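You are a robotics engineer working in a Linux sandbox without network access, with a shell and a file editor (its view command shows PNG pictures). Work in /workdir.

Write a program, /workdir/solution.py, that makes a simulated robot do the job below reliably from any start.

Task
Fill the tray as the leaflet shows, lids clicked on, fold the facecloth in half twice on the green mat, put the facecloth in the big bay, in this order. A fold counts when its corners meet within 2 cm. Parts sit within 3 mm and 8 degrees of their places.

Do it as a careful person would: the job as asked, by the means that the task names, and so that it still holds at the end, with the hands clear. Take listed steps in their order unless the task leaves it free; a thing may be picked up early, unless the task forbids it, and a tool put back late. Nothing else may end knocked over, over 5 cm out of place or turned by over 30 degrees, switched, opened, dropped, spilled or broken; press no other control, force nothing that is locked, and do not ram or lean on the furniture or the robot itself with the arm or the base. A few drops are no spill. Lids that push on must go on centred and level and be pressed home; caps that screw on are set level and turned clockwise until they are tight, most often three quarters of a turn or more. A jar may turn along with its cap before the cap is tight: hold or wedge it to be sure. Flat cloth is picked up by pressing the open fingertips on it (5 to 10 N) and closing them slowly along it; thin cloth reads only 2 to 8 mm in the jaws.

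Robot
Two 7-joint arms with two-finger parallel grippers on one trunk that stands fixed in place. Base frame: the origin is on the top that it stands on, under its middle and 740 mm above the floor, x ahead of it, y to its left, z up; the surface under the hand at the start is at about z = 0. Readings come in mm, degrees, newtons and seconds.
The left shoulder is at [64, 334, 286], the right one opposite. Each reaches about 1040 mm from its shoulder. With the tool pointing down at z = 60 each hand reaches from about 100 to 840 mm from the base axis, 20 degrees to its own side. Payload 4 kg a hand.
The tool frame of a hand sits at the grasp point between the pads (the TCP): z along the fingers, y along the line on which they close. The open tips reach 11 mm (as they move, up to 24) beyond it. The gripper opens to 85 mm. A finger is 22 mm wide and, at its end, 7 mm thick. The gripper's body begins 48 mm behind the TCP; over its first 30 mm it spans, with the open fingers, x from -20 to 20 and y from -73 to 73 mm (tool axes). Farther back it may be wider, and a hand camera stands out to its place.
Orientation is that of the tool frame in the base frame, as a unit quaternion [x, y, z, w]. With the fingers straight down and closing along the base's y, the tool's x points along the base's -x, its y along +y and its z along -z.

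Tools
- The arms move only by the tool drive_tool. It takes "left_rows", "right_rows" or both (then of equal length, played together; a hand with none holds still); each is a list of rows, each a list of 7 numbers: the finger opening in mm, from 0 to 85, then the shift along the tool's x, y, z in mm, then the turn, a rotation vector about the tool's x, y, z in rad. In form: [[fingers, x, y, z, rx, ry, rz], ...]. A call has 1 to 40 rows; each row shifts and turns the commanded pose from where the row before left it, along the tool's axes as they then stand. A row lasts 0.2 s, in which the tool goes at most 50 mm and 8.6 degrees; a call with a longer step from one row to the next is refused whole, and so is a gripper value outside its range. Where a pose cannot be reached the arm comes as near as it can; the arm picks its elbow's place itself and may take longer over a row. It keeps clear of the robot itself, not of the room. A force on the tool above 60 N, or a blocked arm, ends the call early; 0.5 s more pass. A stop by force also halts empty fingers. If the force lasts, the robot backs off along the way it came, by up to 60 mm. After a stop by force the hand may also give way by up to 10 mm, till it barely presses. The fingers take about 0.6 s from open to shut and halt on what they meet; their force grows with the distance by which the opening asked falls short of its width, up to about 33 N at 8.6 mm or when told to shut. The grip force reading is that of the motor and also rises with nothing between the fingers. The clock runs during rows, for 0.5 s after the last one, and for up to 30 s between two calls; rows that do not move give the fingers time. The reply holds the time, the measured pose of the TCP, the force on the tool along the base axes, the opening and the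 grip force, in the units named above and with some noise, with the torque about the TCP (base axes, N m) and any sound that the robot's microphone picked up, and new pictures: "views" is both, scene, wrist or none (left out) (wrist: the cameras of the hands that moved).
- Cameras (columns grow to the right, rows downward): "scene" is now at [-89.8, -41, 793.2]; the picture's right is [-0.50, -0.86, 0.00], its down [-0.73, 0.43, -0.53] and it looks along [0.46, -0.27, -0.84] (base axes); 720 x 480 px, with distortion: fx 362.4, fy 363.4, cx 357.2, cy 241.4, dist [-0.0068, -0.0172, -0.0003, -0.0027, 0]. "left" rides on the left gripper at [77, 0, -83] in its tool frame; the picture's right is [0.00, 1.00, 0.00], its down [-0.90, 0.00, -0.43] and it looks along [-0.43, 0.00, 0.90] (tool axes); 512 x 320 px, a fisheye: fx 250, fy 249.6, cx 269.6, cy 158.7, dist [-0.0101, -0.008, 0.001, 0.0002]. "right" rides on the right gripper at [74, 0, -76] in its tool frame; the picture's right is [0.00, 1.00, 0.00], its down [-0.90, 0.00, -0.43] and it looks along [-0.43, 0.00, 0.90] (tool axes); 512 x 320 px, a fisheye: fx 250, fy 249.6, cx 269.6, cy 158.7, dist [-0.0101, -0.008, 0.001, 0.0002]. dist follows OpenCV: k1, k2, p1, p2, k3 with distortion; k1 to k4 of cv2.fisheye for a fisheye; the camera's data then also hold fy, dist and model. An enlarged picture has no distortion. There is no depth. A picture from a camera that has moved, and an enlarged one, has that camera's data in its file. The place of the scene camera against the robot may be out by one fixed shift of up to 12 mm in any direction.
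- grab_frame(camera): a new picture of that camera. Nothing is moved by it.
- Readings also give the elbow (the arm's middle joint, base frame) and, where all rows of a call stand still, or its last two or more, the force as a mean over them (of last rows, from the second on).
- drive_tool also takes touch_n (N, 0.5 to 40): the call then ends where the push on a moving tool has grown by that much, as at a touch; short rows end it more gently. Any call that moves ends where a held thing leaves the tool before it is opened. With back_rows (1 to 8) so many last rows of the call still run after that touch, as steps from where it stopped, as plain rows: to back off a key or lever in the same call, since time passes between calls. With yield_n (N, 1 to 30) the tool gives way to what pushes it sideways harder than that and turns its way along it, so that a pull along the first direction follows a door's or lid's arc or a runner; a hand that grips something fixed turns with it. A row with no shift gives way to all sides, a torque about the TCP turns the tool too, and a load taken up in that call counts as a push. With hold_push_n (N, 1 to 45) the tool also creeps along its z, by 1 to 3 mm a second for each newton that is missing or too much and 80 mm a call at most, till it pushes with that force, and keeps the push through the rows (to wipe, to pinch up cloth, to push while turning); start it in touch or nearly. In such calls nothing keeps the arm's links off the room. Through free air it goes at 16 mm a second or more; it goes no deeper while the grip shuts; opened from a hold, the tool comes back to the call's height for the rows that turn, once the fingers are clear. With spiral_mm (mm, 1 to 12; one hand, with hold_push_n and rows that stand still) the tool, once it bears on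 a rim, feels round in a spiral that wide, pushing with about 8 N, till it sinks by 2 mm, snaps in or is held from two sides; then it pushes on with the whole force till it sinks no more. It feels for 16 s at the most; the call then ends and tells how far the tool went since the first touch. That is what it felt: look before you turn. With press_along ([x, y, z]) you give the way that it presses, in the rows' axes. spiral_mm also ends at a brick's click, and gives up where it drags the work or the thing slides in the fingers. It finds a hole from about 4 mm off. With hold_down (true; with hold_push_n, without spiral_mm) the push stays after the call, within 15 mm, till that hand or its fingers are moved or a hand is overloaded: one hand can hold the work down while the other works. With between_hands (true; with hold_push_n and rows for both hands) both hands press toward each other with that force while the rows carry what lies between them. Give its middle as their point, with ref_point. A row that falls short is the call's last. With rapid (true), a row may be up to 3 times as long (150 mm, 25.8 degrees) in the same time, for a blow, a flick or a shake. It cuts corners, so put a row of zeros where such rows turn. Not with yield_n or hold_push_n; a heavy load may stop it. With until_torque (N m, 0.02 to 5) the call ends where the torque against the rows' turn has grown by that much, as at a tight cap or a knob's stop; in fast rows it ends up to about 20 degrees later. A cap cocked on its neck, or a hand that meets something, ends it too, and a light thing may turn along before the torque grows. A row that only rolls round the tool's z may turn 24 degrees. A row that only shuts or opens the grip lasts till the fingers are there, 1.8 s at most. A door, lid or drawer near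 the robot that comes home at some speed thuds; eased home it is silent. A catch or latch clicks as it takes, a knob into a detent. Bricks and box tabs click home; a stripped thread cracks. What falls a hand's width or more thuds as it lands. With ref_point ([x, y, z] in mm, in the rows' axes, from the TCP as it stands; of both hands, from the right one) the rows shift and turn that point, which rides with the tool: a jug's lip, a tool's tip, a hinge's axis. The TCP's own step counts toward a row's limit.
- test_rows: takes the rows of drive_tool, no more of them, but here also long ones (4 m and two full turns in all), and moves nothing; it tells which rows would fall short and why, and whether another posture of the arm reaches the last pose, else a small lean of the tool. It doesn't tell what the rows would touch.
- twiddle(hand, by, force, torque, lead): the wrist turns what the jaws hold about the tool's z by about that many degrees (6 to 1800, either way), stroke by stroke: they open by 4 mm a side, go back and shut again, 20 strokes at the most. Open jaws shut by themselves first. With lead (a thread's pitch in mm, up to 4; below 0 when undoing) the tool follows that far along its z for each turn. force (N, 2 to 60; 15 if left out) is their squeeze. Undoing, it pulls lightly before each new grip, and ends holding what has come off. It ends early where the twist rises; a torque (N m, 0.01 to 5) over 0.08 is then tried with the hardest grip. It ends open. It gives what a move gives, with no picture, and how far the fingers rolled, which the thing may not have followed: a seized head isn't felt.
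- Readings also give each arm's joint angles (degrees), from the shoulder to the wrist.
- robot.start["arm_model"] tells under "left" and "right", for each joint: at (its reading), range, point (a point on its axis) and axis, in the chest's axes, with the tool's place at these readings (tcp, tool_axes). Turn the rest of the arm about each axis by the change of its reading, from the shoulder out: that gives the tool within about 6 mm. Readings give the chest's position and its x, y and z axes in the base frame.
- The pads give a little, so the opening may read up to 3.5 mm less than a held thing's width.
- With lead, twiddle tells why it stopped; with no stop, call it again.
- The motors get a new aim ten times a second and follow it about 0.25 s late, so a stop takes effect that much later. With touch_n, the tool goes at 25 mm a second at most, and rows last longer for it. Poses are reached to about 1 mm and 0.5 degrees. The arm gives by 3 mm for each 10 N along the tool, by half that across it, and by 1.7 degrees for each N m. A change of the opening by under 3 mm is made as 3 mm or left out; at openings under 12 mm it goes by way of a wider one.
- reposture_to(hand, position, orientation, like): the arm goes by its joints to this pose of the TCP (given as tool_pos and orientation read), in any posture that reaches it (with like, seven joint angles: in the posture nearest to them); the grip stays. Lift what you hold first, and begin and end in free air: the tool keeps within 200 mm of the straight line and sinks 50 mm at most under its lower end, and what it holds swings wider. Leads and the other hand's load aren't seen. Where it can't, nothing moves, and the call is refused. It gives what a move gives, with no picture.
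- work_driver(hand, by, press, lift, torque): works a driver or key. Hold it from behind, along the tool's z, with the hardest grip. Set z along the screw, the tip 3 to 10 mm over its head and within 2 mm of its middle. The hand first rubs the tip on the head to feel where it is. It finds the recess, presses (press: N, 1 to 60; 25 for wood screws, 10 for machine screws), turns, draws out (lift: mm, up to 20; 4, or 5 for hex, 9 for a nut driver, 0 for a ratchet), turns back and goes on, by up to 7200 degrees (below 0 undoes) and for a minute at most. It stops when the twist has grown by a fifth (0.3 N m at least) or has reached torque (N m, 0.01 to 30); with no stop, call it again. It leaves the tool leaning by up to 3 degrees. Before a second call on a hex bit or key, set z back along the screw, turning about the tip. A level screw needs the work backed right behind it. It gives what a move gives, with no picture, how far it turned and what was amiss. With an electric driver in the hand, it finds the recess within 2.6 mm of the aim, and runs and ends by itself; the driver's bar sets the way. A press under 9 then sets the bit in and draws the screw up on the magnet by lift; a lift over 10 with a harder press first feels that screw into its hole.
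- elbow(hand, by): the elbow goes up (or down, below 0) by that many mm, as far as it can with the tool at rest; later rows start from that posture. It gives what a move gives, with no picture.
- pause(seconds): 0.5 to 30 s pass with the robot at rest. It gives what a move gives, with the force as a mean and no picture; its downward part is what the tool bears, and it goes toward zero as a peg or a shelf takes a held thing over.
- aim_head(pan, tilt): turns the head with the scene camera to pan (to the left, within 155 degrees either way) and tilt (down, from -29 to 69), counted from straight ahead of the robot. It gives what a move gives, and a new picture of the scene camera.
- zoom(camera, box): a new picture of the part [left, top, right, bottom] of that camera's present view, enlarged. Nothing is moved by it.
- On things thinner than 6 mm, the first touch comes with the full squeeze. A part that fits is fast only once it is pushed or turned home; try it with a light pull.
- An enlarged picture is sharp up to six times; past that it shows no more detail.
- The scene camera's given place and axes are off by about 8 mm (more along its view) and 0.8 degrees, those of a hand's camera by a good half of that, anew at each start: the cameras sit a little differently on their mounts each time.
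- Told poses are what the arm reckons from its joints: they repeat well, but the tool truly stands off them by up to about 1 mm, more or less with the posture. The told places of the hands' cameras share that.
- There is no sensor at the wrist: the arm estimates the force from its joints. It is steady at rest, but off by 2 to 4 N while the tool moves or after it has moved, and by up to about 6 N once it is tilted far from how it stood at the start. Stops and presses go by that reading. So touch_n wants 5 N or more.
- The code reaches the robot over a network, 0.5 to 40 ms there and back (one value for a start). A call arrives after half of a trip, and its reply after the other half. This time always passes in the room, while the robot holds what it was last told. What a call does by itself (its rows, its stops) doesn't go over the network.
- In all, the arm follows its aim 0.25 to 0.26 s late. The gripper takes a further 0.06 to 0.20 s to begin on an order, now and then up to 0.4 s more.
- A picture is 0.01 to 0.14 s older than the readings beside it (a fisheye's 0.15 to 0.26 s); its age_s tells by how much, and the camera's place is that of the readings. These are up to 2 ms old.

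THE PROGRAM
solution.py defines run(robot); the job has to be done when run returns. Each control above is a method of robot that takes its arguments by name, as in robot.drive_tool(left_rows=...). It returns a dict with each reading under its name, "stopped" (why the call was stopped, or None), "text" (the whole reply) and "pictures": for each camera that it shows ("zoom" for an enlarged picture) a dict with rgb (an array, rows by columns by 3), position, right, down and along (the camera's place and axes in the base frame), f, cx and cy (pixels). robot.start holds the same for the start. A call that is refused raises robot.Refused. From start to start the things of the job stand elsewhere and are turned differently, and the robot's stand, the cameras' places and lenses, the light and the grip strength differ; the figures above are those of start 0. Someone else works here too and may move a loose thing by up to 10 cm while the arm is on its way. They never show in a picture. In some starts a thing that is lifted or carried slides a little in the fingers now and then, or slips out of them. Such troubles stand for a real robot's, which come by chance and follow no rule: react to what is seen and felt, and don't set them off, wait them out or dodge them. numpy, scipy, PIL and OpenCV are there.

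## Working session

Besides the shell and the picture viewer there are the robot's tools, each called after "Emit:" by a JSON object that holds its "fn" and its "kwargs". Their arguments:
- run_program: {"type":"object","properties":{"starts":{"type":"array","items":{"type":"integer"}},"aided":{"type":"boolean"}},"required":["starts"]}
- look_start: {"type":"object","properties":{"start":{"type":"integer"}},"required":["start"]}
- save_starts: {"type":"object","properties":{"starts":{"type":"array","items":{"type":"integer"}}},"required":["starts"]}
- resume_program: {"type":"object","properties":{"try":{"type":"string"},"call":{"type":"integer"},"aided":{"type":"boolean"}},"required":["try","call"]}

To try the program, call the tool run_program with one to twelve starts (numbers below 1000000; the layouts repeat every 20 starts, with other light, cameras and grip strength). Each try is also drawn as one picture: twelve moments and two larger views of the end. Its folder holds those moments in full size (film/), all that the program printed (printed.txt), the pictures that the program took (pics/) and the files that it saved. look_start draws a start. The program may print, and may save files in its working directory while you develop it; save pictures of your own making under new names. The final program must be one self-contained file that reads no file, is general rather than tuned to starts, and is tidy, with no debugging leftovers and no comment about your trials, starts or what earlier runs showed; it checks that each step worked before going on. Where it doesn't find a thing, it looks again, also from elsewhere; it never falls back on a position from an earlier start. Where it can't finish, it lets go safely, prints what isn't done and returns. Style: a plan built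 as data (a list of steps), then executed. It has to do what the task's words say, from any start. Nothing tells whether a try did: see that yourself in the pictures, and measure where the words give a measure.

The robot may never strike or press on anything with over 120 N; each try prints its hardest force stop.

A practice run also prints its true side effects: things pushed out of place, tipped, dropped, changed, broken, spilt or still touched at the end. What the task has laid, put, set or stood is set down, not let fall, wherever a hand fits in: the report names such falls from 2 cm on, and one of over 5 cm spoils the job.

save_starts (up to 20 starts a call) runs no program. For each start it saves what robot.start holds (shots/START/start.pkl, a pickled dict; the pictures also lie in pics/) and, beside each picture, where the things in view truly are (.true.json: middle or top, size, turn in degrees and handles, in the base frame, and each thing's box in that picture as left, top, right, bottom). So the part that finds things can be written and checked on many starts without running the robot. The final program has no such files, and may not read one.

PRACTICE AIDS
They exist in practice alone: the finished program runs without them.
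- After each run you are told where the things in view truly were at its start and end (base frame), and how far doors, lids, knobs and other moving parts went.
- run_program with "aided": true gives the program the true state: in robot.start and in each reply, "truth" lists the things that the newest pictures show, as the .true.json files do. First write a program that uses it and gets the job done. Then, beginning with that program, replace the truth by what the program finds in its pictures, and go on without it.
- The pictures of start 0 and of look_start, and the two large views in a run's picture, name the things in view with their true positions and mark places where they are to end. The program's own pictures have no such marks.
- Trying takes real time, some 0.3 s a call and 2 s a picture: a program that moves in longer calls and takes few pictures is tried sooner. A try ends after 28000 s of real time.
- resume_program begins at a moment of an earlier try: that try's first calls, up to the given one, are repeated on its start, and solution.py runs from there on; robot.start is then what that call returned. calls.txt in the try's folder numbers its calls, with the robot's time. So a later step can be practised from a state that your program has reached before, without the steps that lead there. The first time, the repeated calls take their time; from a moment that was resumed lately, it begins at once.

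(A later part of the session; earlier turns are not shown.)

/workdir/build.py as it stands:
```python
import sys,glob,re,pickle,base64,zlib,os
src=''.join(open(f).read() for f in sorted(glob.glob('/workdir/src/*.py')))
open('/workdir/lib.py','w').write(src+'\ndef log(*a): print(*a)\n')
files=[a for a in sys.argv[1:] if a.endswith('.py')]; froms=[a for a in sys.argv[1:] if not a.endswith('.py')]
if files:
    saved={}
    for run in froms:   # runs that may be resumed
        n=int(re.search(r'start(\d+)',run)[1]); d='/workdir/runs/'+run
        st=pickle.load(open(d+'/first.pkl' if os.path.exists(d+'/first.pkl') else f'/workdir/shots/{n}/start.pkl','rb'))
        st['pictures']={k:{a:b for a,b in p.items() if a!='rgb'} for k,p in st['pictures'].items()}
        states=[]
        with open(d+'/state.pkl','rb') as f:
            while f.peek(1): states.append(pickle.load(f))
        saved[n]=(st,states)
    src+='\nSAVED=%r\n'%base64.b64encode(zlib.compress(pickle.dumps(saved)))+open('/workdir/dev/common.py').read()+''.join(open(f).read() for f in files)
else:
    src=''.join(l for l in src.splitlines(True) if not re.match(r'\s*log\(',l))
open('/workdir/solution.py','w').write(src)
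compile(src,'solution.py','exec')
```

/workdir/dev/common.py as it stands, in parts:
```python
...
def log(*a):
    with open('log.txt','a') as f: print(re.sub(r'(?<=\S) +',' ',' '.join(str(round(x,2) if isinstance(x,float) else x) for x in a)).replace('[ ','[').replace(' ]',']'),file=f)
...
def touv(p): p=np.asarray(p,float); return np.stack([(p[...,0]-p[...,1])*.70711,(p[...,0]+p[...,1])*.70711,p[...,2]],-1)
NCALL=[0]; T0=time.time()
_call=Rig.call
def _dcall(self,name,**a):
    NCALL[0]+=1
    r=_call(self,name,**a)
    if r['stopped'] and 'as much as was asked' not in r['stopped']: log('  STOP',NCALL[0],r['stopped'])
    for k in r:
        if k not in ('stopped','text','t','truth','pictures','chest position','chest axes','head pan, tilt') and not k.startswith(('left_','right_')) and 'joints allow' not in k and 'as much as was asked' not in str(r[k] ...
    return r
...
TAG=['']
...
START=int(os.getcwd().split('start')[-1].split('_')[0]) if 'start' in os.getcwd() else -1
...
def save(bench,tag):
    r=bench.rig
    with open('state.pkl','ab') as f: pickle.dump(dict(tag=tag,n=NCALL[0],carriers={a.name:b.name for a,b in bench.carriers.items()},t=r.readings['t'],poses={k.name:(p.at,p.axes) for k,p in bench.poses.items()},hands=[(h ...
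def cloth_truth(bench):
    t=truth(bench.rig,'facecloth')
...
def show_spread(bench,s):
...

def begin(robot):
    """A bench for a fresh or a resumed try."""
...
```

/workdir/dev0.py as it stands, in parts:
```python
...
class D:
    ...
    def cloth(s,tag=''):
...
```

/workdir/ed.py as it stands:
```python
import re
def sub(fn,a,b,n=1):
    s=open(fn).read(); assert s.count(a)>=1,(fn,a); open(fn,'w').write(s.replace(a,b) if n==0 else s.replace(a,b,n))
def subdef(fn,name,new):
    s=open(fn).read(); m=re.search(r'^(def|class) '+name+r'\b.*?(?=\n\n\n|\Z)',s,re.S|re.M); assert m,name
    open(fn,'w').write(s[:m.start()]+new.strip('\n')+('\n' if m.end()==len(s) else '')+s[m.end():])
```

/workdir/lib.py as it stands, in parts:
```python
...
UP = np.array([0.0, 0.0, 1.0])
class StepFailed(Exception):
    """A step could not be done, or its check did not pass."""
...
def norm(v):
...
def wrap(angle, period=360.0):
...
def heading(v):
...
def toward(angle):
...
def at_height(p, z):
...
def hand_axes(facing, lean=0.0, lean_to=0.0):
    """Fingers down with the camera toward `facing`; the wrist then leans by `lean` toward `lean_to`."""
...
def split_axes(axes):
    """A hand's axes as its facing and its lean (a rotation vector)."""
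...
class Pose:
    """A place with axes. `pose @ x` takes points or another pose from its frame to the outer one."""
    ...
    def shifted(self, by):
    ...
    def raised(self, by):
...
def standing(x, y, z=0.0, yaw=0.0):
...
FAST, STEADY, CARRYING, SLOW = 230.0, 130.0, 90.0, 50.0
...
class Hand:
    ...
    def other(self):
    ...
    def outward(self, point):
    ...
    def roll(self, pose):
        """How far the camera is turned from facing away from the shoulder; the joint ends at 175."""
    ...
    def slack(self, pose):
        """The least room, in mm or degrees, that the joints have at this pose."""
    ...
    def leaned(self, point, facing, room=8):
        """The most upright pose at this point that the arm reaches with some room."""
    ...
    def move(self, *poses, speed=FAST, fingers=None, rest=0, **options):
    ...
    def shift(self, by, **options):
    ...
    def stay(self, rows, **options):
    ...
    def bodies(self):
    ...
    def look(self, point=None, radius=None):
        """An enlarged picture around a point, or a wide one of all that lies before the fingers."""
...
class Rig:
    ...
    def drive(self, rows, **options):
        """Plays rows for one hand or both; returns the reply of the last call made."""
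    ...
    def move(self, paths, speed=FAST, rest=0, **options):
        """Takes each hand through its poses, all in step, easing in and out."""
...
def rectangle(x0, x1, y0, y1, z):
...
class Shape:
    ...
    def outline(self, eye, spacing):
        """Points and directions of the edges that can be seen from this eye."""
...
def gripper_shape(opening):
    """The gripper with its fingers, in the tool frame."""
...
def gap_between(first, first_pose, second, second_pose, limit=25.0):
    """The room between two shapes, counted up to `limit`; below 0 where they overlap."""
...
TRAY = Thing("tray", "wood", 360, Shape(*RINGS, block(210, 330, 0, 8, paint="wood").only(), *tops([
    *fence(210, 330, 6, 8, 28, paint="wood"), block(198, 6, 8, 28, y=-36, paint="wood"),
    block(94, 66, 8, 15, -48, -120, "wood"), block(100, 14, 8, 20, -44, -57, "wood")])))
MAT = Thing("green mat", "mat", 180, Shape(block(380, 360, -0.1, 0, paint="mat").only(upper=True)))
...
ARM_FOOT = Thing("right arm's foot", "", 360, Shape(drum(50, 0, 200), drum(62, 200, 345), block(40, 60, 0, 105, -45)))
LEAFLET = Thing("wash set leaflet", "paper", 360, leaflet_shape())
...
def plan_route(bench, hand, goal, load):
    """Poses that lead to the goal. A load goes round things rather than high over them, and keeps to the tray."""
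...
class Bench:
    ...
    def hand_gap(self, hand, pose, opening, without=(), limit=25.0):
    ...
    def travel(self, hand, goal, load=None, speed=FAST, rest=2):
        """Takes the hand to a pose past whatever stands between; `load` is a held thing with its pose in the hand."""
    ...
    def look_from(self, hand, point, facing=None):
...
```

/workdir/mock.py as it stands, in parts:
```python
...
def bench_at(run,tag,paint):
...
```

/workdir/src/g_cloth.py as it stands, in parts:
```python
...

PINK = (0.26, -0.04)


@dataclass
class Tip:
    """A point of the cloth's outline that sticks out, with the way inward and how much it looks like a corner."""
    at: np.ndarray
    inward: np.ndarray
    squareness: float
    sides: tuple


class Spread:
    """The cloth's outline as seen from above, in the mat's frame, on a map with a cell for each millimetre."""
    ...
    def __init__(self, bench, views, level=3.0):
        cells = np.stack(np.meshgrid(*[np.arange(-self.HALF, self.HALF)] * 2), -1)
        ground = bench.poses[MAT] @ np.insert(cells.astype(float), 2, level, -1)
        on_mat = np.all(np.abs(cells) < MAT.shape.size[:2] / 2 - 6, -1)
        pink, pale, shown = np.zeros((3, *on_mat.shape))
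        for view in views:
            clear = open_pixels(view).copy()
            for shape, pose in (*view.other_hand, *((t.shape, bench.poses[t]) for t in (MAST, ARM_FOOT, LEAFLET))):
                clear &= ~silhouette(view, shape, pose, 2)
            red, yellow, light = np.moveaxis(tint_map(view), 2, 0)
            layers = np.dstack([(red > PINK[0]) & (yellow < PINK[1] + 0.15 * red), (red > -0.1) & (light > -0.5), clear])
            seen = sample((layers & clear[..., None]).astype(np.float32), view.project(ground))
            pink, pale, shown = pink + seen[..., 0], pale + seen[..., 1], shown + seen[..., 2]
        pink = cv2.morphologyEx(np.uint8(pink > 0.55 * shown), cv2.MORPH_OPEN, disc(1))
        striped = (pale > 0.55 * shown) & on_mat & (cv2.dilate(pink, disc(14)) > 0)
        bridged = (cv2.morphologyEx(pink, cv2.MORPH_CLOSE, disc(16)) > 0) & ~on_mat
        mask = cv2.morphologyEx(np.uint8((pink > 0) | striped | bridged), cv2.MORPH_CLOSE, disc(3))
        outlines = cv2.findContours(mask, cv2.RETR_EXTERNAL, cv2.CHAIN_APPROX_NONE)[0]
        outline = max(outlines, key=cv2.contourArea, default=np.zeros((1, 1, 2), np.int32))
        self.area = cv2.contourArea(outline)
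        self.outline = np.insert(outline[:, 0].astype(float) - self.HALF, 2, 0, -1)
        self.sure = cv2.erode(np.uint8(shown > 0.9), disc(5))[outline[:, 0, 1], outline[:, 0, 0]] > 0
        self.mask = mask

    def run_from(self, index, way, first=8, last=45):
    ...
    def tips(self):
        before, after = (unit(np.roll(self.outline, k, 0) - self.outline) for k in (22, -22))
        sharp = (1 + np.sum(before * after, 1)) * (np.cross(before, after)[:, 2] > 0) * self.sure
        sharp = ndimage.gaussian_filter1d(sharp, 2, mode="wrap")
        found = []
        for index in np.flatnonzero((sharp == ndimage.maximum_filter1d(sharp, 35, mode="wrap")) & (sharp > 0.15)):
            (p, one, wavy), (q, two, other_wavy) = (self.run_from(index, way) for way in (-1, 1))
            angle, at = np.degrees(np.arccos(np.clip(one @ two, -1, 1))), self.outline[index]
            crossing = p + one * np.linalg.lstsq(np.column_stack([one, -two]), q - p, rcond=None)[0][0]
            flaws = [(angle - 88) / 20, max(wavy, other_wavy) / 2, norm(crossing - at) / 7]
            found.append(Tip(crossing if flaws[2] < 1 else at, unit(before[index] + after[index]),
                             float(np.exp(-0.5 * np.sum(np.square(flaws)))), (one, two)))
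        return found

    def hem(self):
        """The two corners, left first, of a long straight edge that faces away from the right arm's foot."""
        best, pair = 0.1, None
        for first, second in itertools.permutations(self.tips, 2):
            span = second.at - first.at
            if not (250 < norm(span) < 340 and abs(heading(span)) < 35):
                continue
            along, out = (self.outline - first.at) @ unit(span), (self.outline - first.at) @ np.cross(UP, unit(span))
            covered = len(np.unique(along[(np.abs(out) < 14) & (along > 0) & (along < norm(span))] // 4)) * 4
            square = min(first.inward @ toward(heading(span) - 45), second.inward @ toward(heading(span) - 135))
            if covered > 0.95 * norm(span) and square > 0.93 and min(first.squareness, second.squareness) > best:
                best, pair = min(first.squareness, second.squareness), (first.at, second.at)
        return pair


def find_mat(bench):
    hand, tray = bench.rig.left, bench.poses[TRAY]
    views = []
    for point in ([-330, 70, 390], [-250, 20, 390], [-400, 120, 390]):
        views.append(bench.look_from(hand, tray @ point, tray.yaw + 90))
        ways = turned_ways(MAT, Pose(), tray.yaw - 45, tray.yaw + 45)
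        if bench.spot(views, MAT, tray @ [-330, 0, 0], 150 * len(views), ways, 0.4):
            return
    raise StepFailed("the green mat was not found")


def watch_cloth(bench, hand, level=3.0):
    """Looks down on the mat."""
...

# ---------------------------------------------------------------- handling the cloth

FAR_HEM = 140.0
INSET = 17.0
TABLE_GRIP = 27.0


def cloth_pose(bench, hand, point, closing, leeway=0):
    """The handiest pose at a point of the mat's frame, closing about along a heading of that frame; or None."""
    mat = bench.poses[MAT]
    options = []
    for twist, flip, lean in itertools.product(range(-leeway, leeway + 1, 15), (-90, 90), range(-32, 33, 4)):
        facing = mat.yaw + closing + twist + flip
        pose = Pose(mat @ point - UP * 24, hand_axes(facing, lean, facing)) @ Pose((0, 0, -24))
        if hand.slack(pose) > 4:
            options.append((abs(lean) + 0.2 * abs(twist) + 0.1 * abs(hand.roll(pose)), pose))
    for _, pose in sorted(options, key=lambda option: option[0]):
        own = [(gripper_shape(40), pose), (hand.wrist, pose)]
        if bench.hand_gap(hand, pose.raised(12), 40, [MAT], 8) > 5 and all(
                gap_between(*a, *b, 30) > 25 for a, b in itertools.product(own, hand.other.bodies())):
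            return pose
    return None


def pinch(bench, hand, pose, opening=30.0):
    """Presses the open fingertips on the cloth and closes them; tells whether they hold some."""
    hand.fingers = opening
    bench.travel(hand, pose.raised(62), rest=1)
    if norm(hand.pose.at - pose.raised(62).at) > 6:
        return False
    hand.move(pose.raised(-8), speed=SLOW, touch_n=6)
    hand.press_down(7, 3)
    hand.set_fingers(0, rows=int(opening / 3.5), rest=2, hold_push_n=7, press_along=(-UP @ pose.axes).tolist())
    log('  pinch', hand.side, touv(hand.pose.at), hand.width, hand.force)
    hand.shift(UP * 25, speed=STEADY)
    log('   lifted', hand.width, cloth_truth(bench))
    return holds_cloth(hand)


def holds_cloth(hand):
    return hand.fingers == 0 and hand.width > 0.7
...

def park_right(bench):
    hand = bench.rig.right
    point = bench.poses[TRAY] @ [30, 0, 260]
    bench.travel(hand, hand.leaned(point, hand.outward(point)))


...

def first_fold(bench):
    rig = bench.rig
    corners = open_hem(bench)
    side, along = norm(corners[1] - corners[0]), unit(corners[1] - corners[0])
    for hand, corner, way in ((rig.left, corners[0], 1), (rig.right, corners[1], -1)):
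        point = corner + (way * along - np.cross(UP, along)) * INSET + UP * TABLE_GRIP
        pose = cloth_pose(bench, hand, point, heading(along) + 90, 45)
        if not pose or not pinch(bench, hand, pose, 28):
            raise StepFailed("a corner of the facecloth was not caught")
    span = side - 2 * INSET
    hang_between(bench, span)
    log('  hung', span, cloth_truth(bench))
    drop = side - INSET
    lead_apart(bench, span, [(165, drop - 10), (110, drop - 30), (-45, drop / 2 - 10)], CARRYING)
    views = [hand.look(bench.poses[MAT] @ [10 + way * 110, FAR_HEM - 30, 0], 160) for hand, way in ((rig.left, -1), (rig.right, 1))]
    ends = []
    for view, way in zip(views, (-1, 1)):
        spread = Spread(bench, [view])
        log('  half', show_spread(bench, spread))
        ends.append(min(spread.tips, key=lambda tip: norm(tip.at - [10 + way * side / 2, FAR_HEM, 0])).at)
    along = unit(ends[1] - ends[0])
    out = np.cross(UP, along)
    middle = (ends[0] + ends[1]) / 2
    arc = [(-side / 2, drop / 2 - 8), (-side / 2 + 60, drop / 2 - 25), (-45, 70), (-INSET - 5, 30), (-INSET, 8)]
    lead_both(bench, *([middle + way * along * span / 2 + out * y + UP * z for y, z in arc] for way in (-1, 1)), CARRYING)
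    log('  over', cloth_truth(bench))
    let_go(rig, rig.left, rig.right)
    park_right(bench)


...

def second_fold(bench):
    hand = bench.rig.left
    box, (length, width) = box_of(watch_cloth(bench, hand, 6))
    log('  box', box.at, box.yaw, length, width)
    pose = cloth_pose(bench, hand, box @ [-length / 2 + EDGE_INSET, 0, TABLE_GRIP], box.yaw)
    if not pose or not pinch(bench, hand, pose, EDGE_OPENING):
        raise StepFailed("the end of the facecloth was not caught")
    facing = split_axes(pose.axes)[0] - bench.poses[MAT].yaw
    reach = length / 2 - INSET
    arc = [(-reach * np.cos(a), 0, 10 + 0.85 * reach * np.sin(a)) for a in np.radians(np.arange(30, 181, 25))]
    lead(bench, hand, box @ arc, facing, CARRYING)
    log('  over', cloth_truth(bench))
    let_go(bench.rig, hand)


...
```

View /workdir/v/m.png

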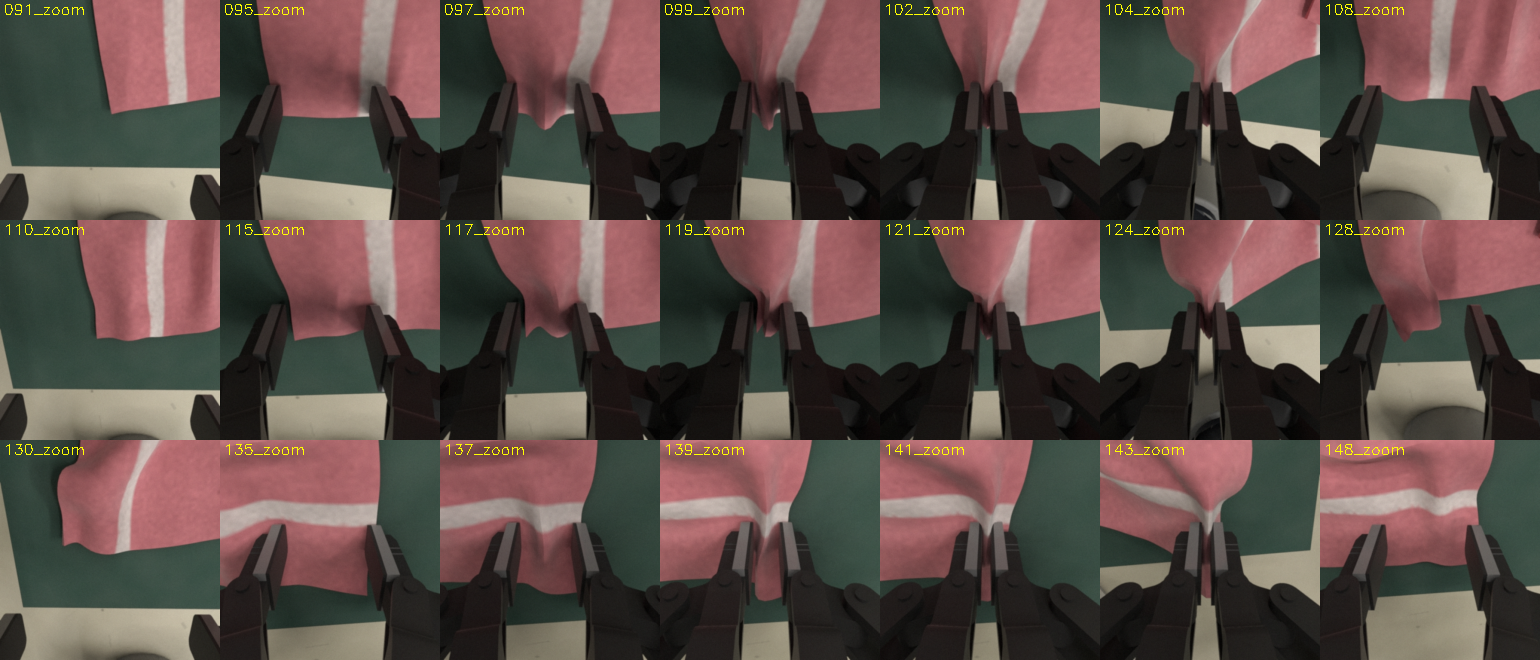

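```bash
cd /workdir
python3 - <<'E'
s=open('/workdir/src/g_cloth.py').read()
head=s[:s.index('    def hem(self):')]
mid=s[s.index('def find_mat'):s.index('# ---------------------------------------------------------------- handling the cloth')]
head=head.replace("    sides: tuple\n","    mark: float\n").replace("(one, two)))","self.marks[index]))")
head=head.replace("        self.mask = mask\n","""        smooth = ndimage.gaussian_filter1d(self.outline, 3, axis=0, mode="wrap")
        self.marks = np.linalg.norm(smooth - np.roll(smooth, 1, 0), axis=1).cumsum()
""")
head=head.replace('''"""A point of the cloth's outline that sticks out, with the way inward and how much it looks like a corner."""''','''"""A point that sticks out of the outline, the way inward, its likeness to a corner and its place on the outline."""''')
head=head.replace("PINK = (0.26, -0.04)\n","PINK = (0.26, -0.04)\nCLOTH_SIDE = 300.0\n")
hem='''    def hem(self):
        """The two corners, left first, of a whole edge that lies bare on the far side; or None."""
        best, pair = 0.2, None
        for first, second in itertools.permutations(self.tips, 2):
            span, length = second.at - first.at, (second.mark - first.mark) % self.marks[-1]
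            square = min(first.inward @ toward(heading(span) - 45), second.inward @ toward(heading(span) - 135))
            if (abs(length - CLOTH_SIDE) < 40 and norm(span) > 0.85 * length and abs(heading(span)) < 55
                    and square > 0.82 and min(first.squareness, second.squareness) > best):
                best, pair = min(first.squareness, second.squareness), (first, second)
        return pair

    def tip_near(self, point):
        return min(self.tips, key=lambda tip: norm(tip.at - point) - 40 * tip.squareness, default=None)

    def box(self):
        """The rectangle round the outline: its pose, with x nearest the mat's, and its size."""
        (x, y), size, angle = cv2.minAreaRect(np.float32(self.outline[:, :2]))
        return standing(x, y, 0, wrap(angle, 90)), np.array(size if abs(wrap(angle, 180)) < 45 else size[::-1])


'''
rest='''# ---------------------------------------------------------------- handling the cloth

PINCH = 48.0
TO_TIPS = Pose((0, 0, 24))


def fingertips(bench, hand):
    return bench.poses[MAT].inverse @ (hand.pose @ TO_TIPS.at)


def facing_of(bench, hand):
    return wrap(split_axes(hand.pose.axes)[0] - bench.poses[MAT].yaw)


def arm_room(bench, hand, pose):
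    """Above 0 where the arm reaches the pose and the hand is well clear of the right arm's foot."""
    room = hand.slack(pose) - 6
    for shape in (hand.wrist, gripper_shape(40)):
        if room > 0:
            room = min(room, gap_between(shape, pose, ARM_FOOT.shape, bench.poses[ARM_FOOT], 31) - 30)
    return room


def holding_pose(bench, hand, point, facing):
    """The most upright pose with the fingertips at this point of the mat's frame."""
    mat = bench.poses[MAT]
    ways = hand.outward(mat @ point) + 180, bench.rig.right.outward(mat @ point)
    poses = [Pose(mat @ point, hand_axes(mat.yaw + facing, lean, way)) @ TO_TIPS.inverse
             for lean in range(0, 53, 4) for way in ways]
    room = functools.partial(arm_room, bench, hand)
    return next((pose for pose in poses if room(pose) > 0), None) or max(poses, key=room)


def pinching_pose(bench, hand, point, way, opening):
    """The handiest pose with one fingertip at a point of the mat's frame and the other this way from it; or None."""
    mat = bench.poses[MAT]
    options = []
    for flip, lean in itertools.product((-90, 90), range(-32, 33, 4)):
        facing = mat.yaw + way + flip
        pose = Pose(mat @ (point + toward(way) * opening / 2), hand_axes(facing, lean, facing)) @ TO_TIPS.inverse
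        options.append((abs(lean) + 0.1 * abs(wrap(way + flip - 20)), pose))
    for _, pose in sorted(options, key=lambda option: option[0]):
        ends = [pose, pose.shifted(toward(mat.yaw + way) * opening / 2)]
        if all(arm_room(bench, hand, end) > 0 for end in ends) and (
                bench.hand_gap(hand, pose.raised(12), opening, [MAT], 6) > 5) and all(
                gap_between(shape, end, *other, 30) > 25
                for shape in (gripper_shape(40), hand.wrist) for end in ends for other in hand.other.bodies()):
            return pose
    return None


def pinch(bench, hand, point, ways, opening=PINCH):
    """Presses the open fingertips on the cloth and draws the one at `point` to the other; None if out of reach."""
    for way in ways:
        pose = pinching_pose(bench, hand, point, way, opening)
        if pose:
            break
    else:
        return None
    hand.fingers = opening
    hand.move(*plan_route(bench, hand, pose.raised(60), None), pose.raised(16))
    if norm(hand.pose.at - pose.raised(16).at) > 8:
        back_away(bench, hand)
        return None
    hand.move(pose.raised(-6), speed=SLOW, touch_n=6)
    rows = round(opening / 4)
    step = toward(bench.poses[MAT].yaw + way) @ pose.axes * (opening - 4) / 2 / rows
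    closing = [[width, *step, 0, 0, 0] for width in np.linspace(opening, 0, rows + 1)[1:]]
    hand.fingers = 0.0
    bench.rig.drive({hand: [[opening] + [0] * 6] * 2 + closing + [[0] * 7] * 2},
                    hold_push_n=7, press_along=(-UP @ pose.axes).tolist())
    log('  pinch', hand.side, point[:2], 'way %.0f face %.0f lean %.0f' % (way, facing_of(bench, hand), 180 - pose.tilt), 'z %.1f' % fingertips(bench, hand)[2], 'w', hand.width, cloth_truth(bench))
    if not holds_cloth(hand):
        let_go(hand)
    return holds_cloth(hand)


def holds_cloth(hand):
    return hand.fingers == 0 and hand.width > 1.2


def let_go(*hands):
    rig = hands[0].rig
    for hand in hands:
        hand.fingers = 72.0
    rig.drive({hand: [[width] + [0] * 6 for width in np.linspace(hand.width, 72, 7)[1:]] for hand in hands})
    rig.move({hand: [hand.pose.raised(20), (hand.pose @ Pose((0, 0, -50))).raised(20)] for hand in hands}, STEADY)


def back_away(bench, hand):
    """Draws a hand that the robot has halted near the other arm away from it."""
    hand.shift(toward(hand.other.outward(hand.pose.at)) * 50 + UP * 40, speed=STEADY)


def park(bench, hand):
    point = (355, 0, 240) if hand is bench.rig.right else (-170, 230, 260)
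    if norm(fingertips(bench, hand) - point) > 20:
        bench.travel(hand, holding_pose(bench, hand, point, 30), rest=0)


def lead(bench, ways, facings, speed=STEADY):
    """Leads the fingertips of hands that hold the cloth through points of the mat's frame."""
    paths = {hand: [holding_pose(bench, hand, point, facing) for point in ways[hand]]
             for hand, facing in zip(ways, facings)}
    bench.rig.move(paths, speed)
    log('  led', *[(h.width, int(norm(h.pose.at - paths[h][-1].at))) for h in ways], cloth_truth(bench))
    if not all(holds_cloth(hand) for hand in ways):
        raise Slipped


def side_by_side(rig, span, way):
    """The points for both hands to follow a way of (y, z) points across the mat, this far apart."""
    return {hand: [(20 + side * span / 2, y, z) for y, z in way] for hand, side in ((rig.left, -1), (rig.right, 1))}


def far_limit(bench):
    """How far across the mat the cloth may lie without touching the leaflet."""
    foot = bench.poses[MAT].inverse @ bench.poses[LEAFLET] @ LEAFLET.shape.cloud
    return float(foot[np.abs(foot[:, 0]) < 190, 1].min(initial=220)) - 5


def draw_out(bench, hand):
    """Lifts the cloth with one hand and lays it out so that its lowest corner trails; returns the way that it points."""
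    if hand is bench.rig.left:
        way = [(60, 90, 400), (225, 70, 425)], [(140, 85, 310), (-235, 215, 40)]
    else:
        way = [(60, 120, 400), (-150, 190, 420)], [(-80, 150, 300), (185, -30, 40)]
    lead(bench, {hand: [at_height(fingertips(bench, hand), 180), *way[0]]}, [20], FAST)
    lead(bench, {hand: way[1]}, [20], 170)
    return toward(heading(np.subtract(*way[1])))


def hang_between(bench, span, facings, height):
    """Lifts the cloth with both hands till it hangs free over the mat's far edge."""
    far = far_limit(bench)
    ways = side_by_side(bench.rig, span, [(far - 70, height + 20), (far, height)])
    lead(bench, {hand: [at_height(fingertips(bench, hand), 120), *way] for hand, way in ways.items()}, facings, 170)


def lay_out(bench):
    """Hangs the cloth between both hands and lays it toward the robot, so that its lowest corners trail."""
    hands = bench.rig.left, bench.rig.right
    line = fingertips(bench, hands[1]) - fingertips(bench, hands[0])
    span, far = float(np.clip(norm(line) - 4, 170, 350)), far_limit(bench)
    facings = [np.clip(wrap(facing_of(bench, hand) - heading(line)), *limits)
               for hand, limits in zip(hands, ((-90, 90), (-60, 30)))]
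    if span < 215:
        facings[0] = np.copysign(90, facings[0])
    log('  lay', span, facings)
    hang_between(bench, span, facings, 305)
    lead(bench, side_by_side(bench.rig, span, [(far - 55, 200), (far - 140, 110), (-60, 30)]), facings)
    return toward(90)


def pinch_tip(bench, hand, tips):
    """Pinches the first of these tips that the hand reaches; returns it if it then holds the cloth."""
    for tip in tips:
        side = np.copysign(1, wrap(heading(fingertips(bench, hand.other) - tip.at) - heading(tip.inward)))
        caught = pinch(bench, hand, tip.at + tip.inward * 17, heading(tip.inward) + side * np.array([42, -42, 20, -20, 0]))
        if caught is not None:
            return tip if caught else None
    return None


def open_hem(bench):
    """Works the cloth open, corner by corner, till one of its edges lies bare; returns that edge's corners."""
    rig, trust, trailing, misses = bench.rig, {}, toward(90), 0
    for _ in range(16):
        holder = next((hand for hand in (rig.left, rig.right) if holds_cloth(hand)), None)
        hand = holder.other if holder else rig.left
        if not holder:
            park(bench, rig.right)
        spread = watch_cloth(bench, hand)
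        if holder and (spread.hem() or misses > 1):
            let_go(holder)
            misses = 0
        elif spread.hem():
            return spread.hem()
        else:
            tips = sorted(spread.tips, key=lambda tip: -tip.at @ trailing - (60 if holder else 200) * tip.squareness)
            tip = pinch_tip(bench, hand, tips[misses // 2 % max(len(tips), 1):])
            misses = 0 if tip else misses + 1
            if tip:
                trust = {hand: (tip.squareness + 0.4 * bool(holder)) / max(1, hand.width / 5) ** 2,
                         hand.other: 0.7 * trust.get(hand.other, 0)}
                trailing = lay_out(bench) if holder else draw_out(bench, hand)
                if holder:
                    let_go(min(trust, key=trust.get))
    raise StepFailed("the facecloth could not be spread")


def put_cloth_down(bench):
    """After a slip: lays out what one hand still holds."""
    hands = sorted((bench.rig.left, bench.rig.right), key=holds_cloth)
    for hand in hands:
        if holds_cloth(hand):
            draw_out(bench, hand)
        if hand.fingers == 0:
            let_go(hand)
        park(bench, hand)


def fold_hem_over(bench, corners):
    """Takes two corners, lays half of the cloth down and brings them onto the other two; tells whether it got there."""
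    rig, hands, far = bench.rig, (bench.rig.left, bench.rig.right), far_limit(bench)
    for hand, corner, side in zip(hands, corners, (-1, 1)):
        way = heading(corner.inward) + side * 45
        if not pinch(bench, hand, corner.at + toward(way) * 10 + toward(way - side * 90) * 15, [way, way - side * 20]):
            if holds_cloth(hand.other):
                let_go(hand.other)
            return False
    span, flap = CLOTH_SIDE - 36, PINCH + 10
    drop = CLOTH_SIDE - flap
    hang_between(bench, span, (0, 0), drop + 15)
    lead(bench, side_by_side(rig, span, [(far - 80, drop - 50), (far - 175, 115), (far - 150, 85)]), (0, 0), CARRYING)
    ends = []
    for hand, side in zip(hands, (-1, 1)):
        expected = np.array([20 + side * CLOTH_SIDE / 2, far - 40, 0])
        spread = Spread(bench, [hand.look(bench.poses[MAT] @ (expected - [side * 25, 25, 0]), 120)])
        log('  half', show_spread(bench, spread))
        ends.append(spread.tip_near(expected))
    if not all(ends) or abs(norm(ends[1].at - ends[0].at) - CLOTH_SIDE) > 16:
        lead(bench, side_by_side(rig, span, [(far - 190, 90), (-60, 30)]), (0, 0))
        let_go(*hands)
        return False
    hem = standing(*(ends[0].at + ends[1].at) / 2, heading(ends[1].at - ends[0].at))
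    way = [(-flap - 15, 45), (-flap + 4, RELEASE)]
    lead(bench, {hand: hem @ [(side * span / 2, y, z) for y, z in way] for hand, side in zip(hands, (-1, 1))},
         [hem.yaw] * 2, CARRYING)
    log('  over', *[h.look(h.pose.at, 110).n for h in hands], hem.at, hem.yaw)
    let_go(*hands)
    return True


def lies_folded(spread, size):
    """Whether the outline is a full rectangle of about this size."""
    found = spread.box()[1]
    log('  box', spread.box()[0].at, spread.box()[0].yaw, found, spread.area / found.prod())
    return np.abs(found - size).max() < 25 and spread.area > 0.85 * found.prod()


def first_fold(bench):
    for _ in range(6):
        try:
            if fold_hem_over(bench, open_hem(bench)):
                park(bench, bench.rig.right)
                spread = watch_cloth(bench, bench.rig.left, 6)
                if lies_folded(spread, (CLOTH_SIDE, CLOTH_SIDE / 2)):
                    return spread
        except Slipped:
            put_cloth_down(bench)
    raise StepFailed("the first fold did not come right")


def second_fold(bench, spread):
    hand = bench.rig.left
    box, (length, width) = spread.box()
    if not pinch(bench, hand, box @ [-length / 2 + 14, ACROSS, 0], [box.yaw], PINCH + 4):
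        raise StepFailed("the end of the facecloth was not caught")
    facing, reach = facing_of(bench, hand), length / 2 - PINCH - 18
    lead(bench, {hand: box @ [(-0.75 * reach, ACROSS, 0.55 * reach), (0, ACROSS, reach), (20, ACROSS, 0.9 * reach)]}, [facing], CARRYING)
    expected = box @ [length / 2, width / 2, 0]
    before = spread.tip_near(expected)
    now = Spread(bench, [hand.look(bench.poses[MAT] @ (expected - [30, 30, 0]), 120)], 6)
    log('  half', before.at, show_spread(bench, now))
    now = now.tip_near(expected)
    if now and norm(now.at - before.at) < 40:
        box = box.shifted(now.at - before.at)
    lead(bench, {hand: box @ [(0.75 * reach, ACROSS, 0.6 * reach), (reach + 4, ACROSS, RELEASE + 8)]}, [facing], CARRYING)
    log('  over', hand.look(hand.pose.at, 130).n)
    let_go(hand)
    spread = watch_cloth(bench, hand, 12)
    lies_folded(spread, (CLOTH_SIDE / 2, CLOTH_SIDE / 2))
    return spread


def stow_cloth(bench, spread):
    rig, hand = bench.rig, bench.rig.right
    box, (length, width) = spread.box()
    park(bench, rig.left)
    point, way = [((length / 2 - 16, 0, 0), 180), ((25, 45, 0), -90), ((length / 2 - 30, width / 2 - 30, 0), -135)][STOW]
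    if not pinch(bench, hand, box @ point, [box.yaw + way], 60):
        raise StepFailed("the folded facecloth was not caught")
    bay = bench.poses[MAT].inverse @ bench.poses[TRAY] @ standing(0, 63, 8)
    facing, held = facing_of(bench, hand) - box.yaw + bay.yaw, box.inverse @ fingertips(bench, hand)
    lead(bench, {hand: [box @ (held + UP * 110), bay @ (held + [-50, 0, 110])]}, [facing], CARRYING)
    log('  hung', rig.left.look(hand.pose.at - UP * 60, 130).n, hand.look().n)
    lead(bench, {hand: bay @ (held + [(-20, 0, 60), (0, 0, 20), (0, 0, 6)])}, [facing], CARRYING)
    let_go(hand)
    log('  stowed', bench.look_from(hand, bench.poses[TRAY] @ [0, 100, 230], bench.poses[TRAY].yaw + 90).n, cloth_truth(bench))
'''
open('/workdir/src/g_cloth.py','w').write(head+hem+mid+rest)
E
cat > dev/e7.py <<'E'
RELEASE=(10,18)[START%2]; ACROSS=(0,25)[START//2%2]; STOW=START%3
CAP[0]=2400
def run(robot):
    bench=begin(robot)
    def do(f,*a):
        TAG[0]=f.__name__; r=f(bench,*a); log(f.__name__,NCALL[0],bench.rig.readings['t'],time.time()-T0); save(bench,f.__name__); return r
    try:
        for f in (find_tray,find_leaflet,post_watcher): do(f)
        h=bench.rig.right; p=bench.poses[TRAY]@[30,0,264]; bench.travel(h,h.leaned(p,h.outward(p)))
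        do(find_mat)
        do(stow_cloth,do(second_fold,do(first_fold)))
    except Exception: log(traceback.format_exc()[-400:])
    log('END',bench.rig.readings['t'],time.time()-T0)
E
python3 - <<'E'
from ed import *
sub('dev/common.py',"    NCALL[0]+=1\n","    NCALL[0]+=1\n    if time.time()-T0>CAP[0]: raise TimeoutError\n")
sub('dev/common.py',"NCALL=[0];","NCALL=[0]; CAP=[1e9];")
E
cat > m1.py <<'E'
from mock import *
import time
M=S.standing(173,-251,0,-45)
def paint():
    t=S.TAG[0]; n=S.NCALL[0]
    if t=='first_fold': return [M@(S.rectangle(-100,50,0,140,3) if n<32 else S.rectangle(-130,170,-10,140,3))]
    return [M@S.rectangle(-130 if t=='second_fold' and b.rig.left.fingers==0 else 10,170,-10,140,3)]
b=bench_at('015_start18','park_right',paint); b.poses[S.MAT]=M
r=()
for f in (S.first_fold,S.second_fold,S.stow_cloth): S.TAG[0]=f.__name__; r=(f(b,*r),); print(f.__name__,S.NCALL,b.rig.readings['t'],time.time()-S.T0)
b.rig.right.fingers=0; b.rig.right.stay(1); S.put_cloth_down(b)
E
python3 build.py dev/e7.py && python3 lint.py && python3 -m cProfile -s cumtime m1.py | grep -E "fold|stow|solution" | head -24; cut -c1-150 /tmp/mock_start2/log.txt
```

```text
first_fold [60] 147.1 3.985771417617798
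second_fold [71] 166.7 4.617437839508057
stow_cloth [83] 192.79999999999993 5.069567441940308
        1    0.000    0.000    3.944    3.944 solution.py:1812(first_fold)
       22    0.405    0.018    2.908    0.132 solution.py:937(plan_route)
        1    0.000    0.000    2.876    2.876 solution.py:1735(open_hem)
        8    0.008    0.001    2.417    0.302 solution.py:1561(watch_cloth)
       14    0.002    0.000    1.984    0.142 solution.py:1012(travel)
       11    0.188    0.017    1.564    0.142 solution.py:1484(__init__)
        9    0.000    0.000    1.340    0.149 solution.py:1016(look_from)
     1078    0.331    0.000    1.181    0.001 solution.py:931(lift)
        8    0.002    0.000    1.120    0.140 solution.py:1622(pinch)
     2134    0.742    0.000    0.849    0.000 solution.py:928(cells)
        6    0.000    0.000    0.700    0.117 solution.py:1665(park)
        1    0.001    0.001    0.632    0.632 solution.py:1825(second_fold)
        1    0.002    0.002    0.624    0.624 solution.py:1773(fold_hem_over)
       22    0.043    0.002    0.604    0.027 solution.py:917(__init__)
        4    0.000    0.000    0.528    0.132 solution.py:1725(pinch_tip)
        1    0.000    0.000    0.452    0.452 solution.py:1847(stow_cloth)
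       17    0.001    0.000    0.388    0.023 solution.py:1671(lead)
     1056    0.131    0.000    0.350    0.000 solution.py:441(entry)
     5051    0.035    0.000    0.334    0.000 solution.py:58(hand_axes)
      433    0.318    0.001    0.323    0.001 solution.py:135(project)
     1245    0.008    0.000    0.312    0.000 solution.py:302(between)
  see area 0.25 (-103,-1|0.8) (-104,143|0.9) (50,143|0.8) (50,-1|0.9) n3
  pinch left [-92.1 131.] way -3 face 87 lean 0 z -6.0 w 3.0 n6
  led (3.0, 0) n7
  led (3.0, 0) n8
  see area 0.25 (-103,-3|0.8) (-104,144|0.8) (50,144|0.8) (53,-3|0.8) n10
  pinch right [40.6 9.] way 177 face 87 lean 24 z -6.0 w 3.0 n13
  lay 306.29 [np.float64(61.55883984463128), np.float64(30.0)]
  led (3.0, 0) (3.0, 0) n14
  led (3.0, 0) (3.0, 0) n15
  see area 0.25 (-103,-1|0.8) (-104,143|0.9) (50,143|0.8) (50,-1|0.9) n19
  pinch left [-92.1 131.] way -3 face 87 lean 0 z -6.0 w 3.0 n22
  lay 287.47 [np.float64(90.0), np.float64(30.0)]
  led (3.0, 0) (3.0, 0) n23
  led (3.0, 0) (3.0, 0) n24
  see area 0.25 (-103,-3|0.8) (-104,144|0.8) (50,144|0.8) (53,-3|0.8) n28
  pinch right [37.5 132.5] way -96 face -6 lean 20 z -6.0 w 3.0 n31
  lay 213.76 [np.float64(90.0), np.float64(-48.68502212573051)]
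  led (3.0, 0) (3.0, 0) n32
  led (3.0, 0) (3.0, 0) n33
  see area 0.52 (-133,-11|0.8) (-133,143|0.9) (171,142|0.9) (171,-13|0.8) n37
  see area 0.52 (-133,-11|0.8) (-133,143|0.9) (171,142|0.9) (171,-13|0.8) n42
  pinch left [-118.5 132.7] way -91 face -1 lean 0 z -6.0 w 3.0 n45
  pinch right [156. 131.3] way -87 face 3 lean 8 z -6.0 w 3.0 n48
  led (3.0, 0) (3.0, 0) n49
  led (3.0, 0) (3.0, 0) n50
  half area 0.32 (-131,-10|1.0) (-131,141|1.0) (50,140|0.5) (50,-10|0.5) n51
  half area 0.16 (39,141|0.1) (171,141|0.9) (173,-10|0.9) n52
  led (3.0, 0) (3.0, 0) n53
  over 54 55 [20. 141. 0.] -0.0
  see area 0.51 (-133,-10|0.8) (-133,143|0.8) (169,143|0.9) (171,-10|0.8) n60
  box [18.5 66.5 0.] 0.0 [305. 153.] 0.99
  pinch left [-120. 91.5] way 0 face 90 lean 0 z -6.0 w 3.0 n63
  led (3.0, 0) n64
  half [169.5 143. 0.] area 0.39 (-129,-9|0.9) (-128,141|1.0) (168,141|1.0) (167,-6|0.1) n65
  led (3.0, 0) n66
  over 67
  see area 0.27 (4,-8|0.7) (7,143|0.9) (167,143|0.9) (168,-8|0.9) n71
  box [87. 67.5 0.] 0.0 [164. 151.] 0.98
  pinch right [139. 113.] way -135 face 135 lean 16 z -6.0 w 3.0 n75
  led (3.0, 0) n76
  hung 77 78
  led (3.0, 0) n79
  stowed 83 n83
  led (3.0, 0) n85
  led (3.0, 0) n86
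```

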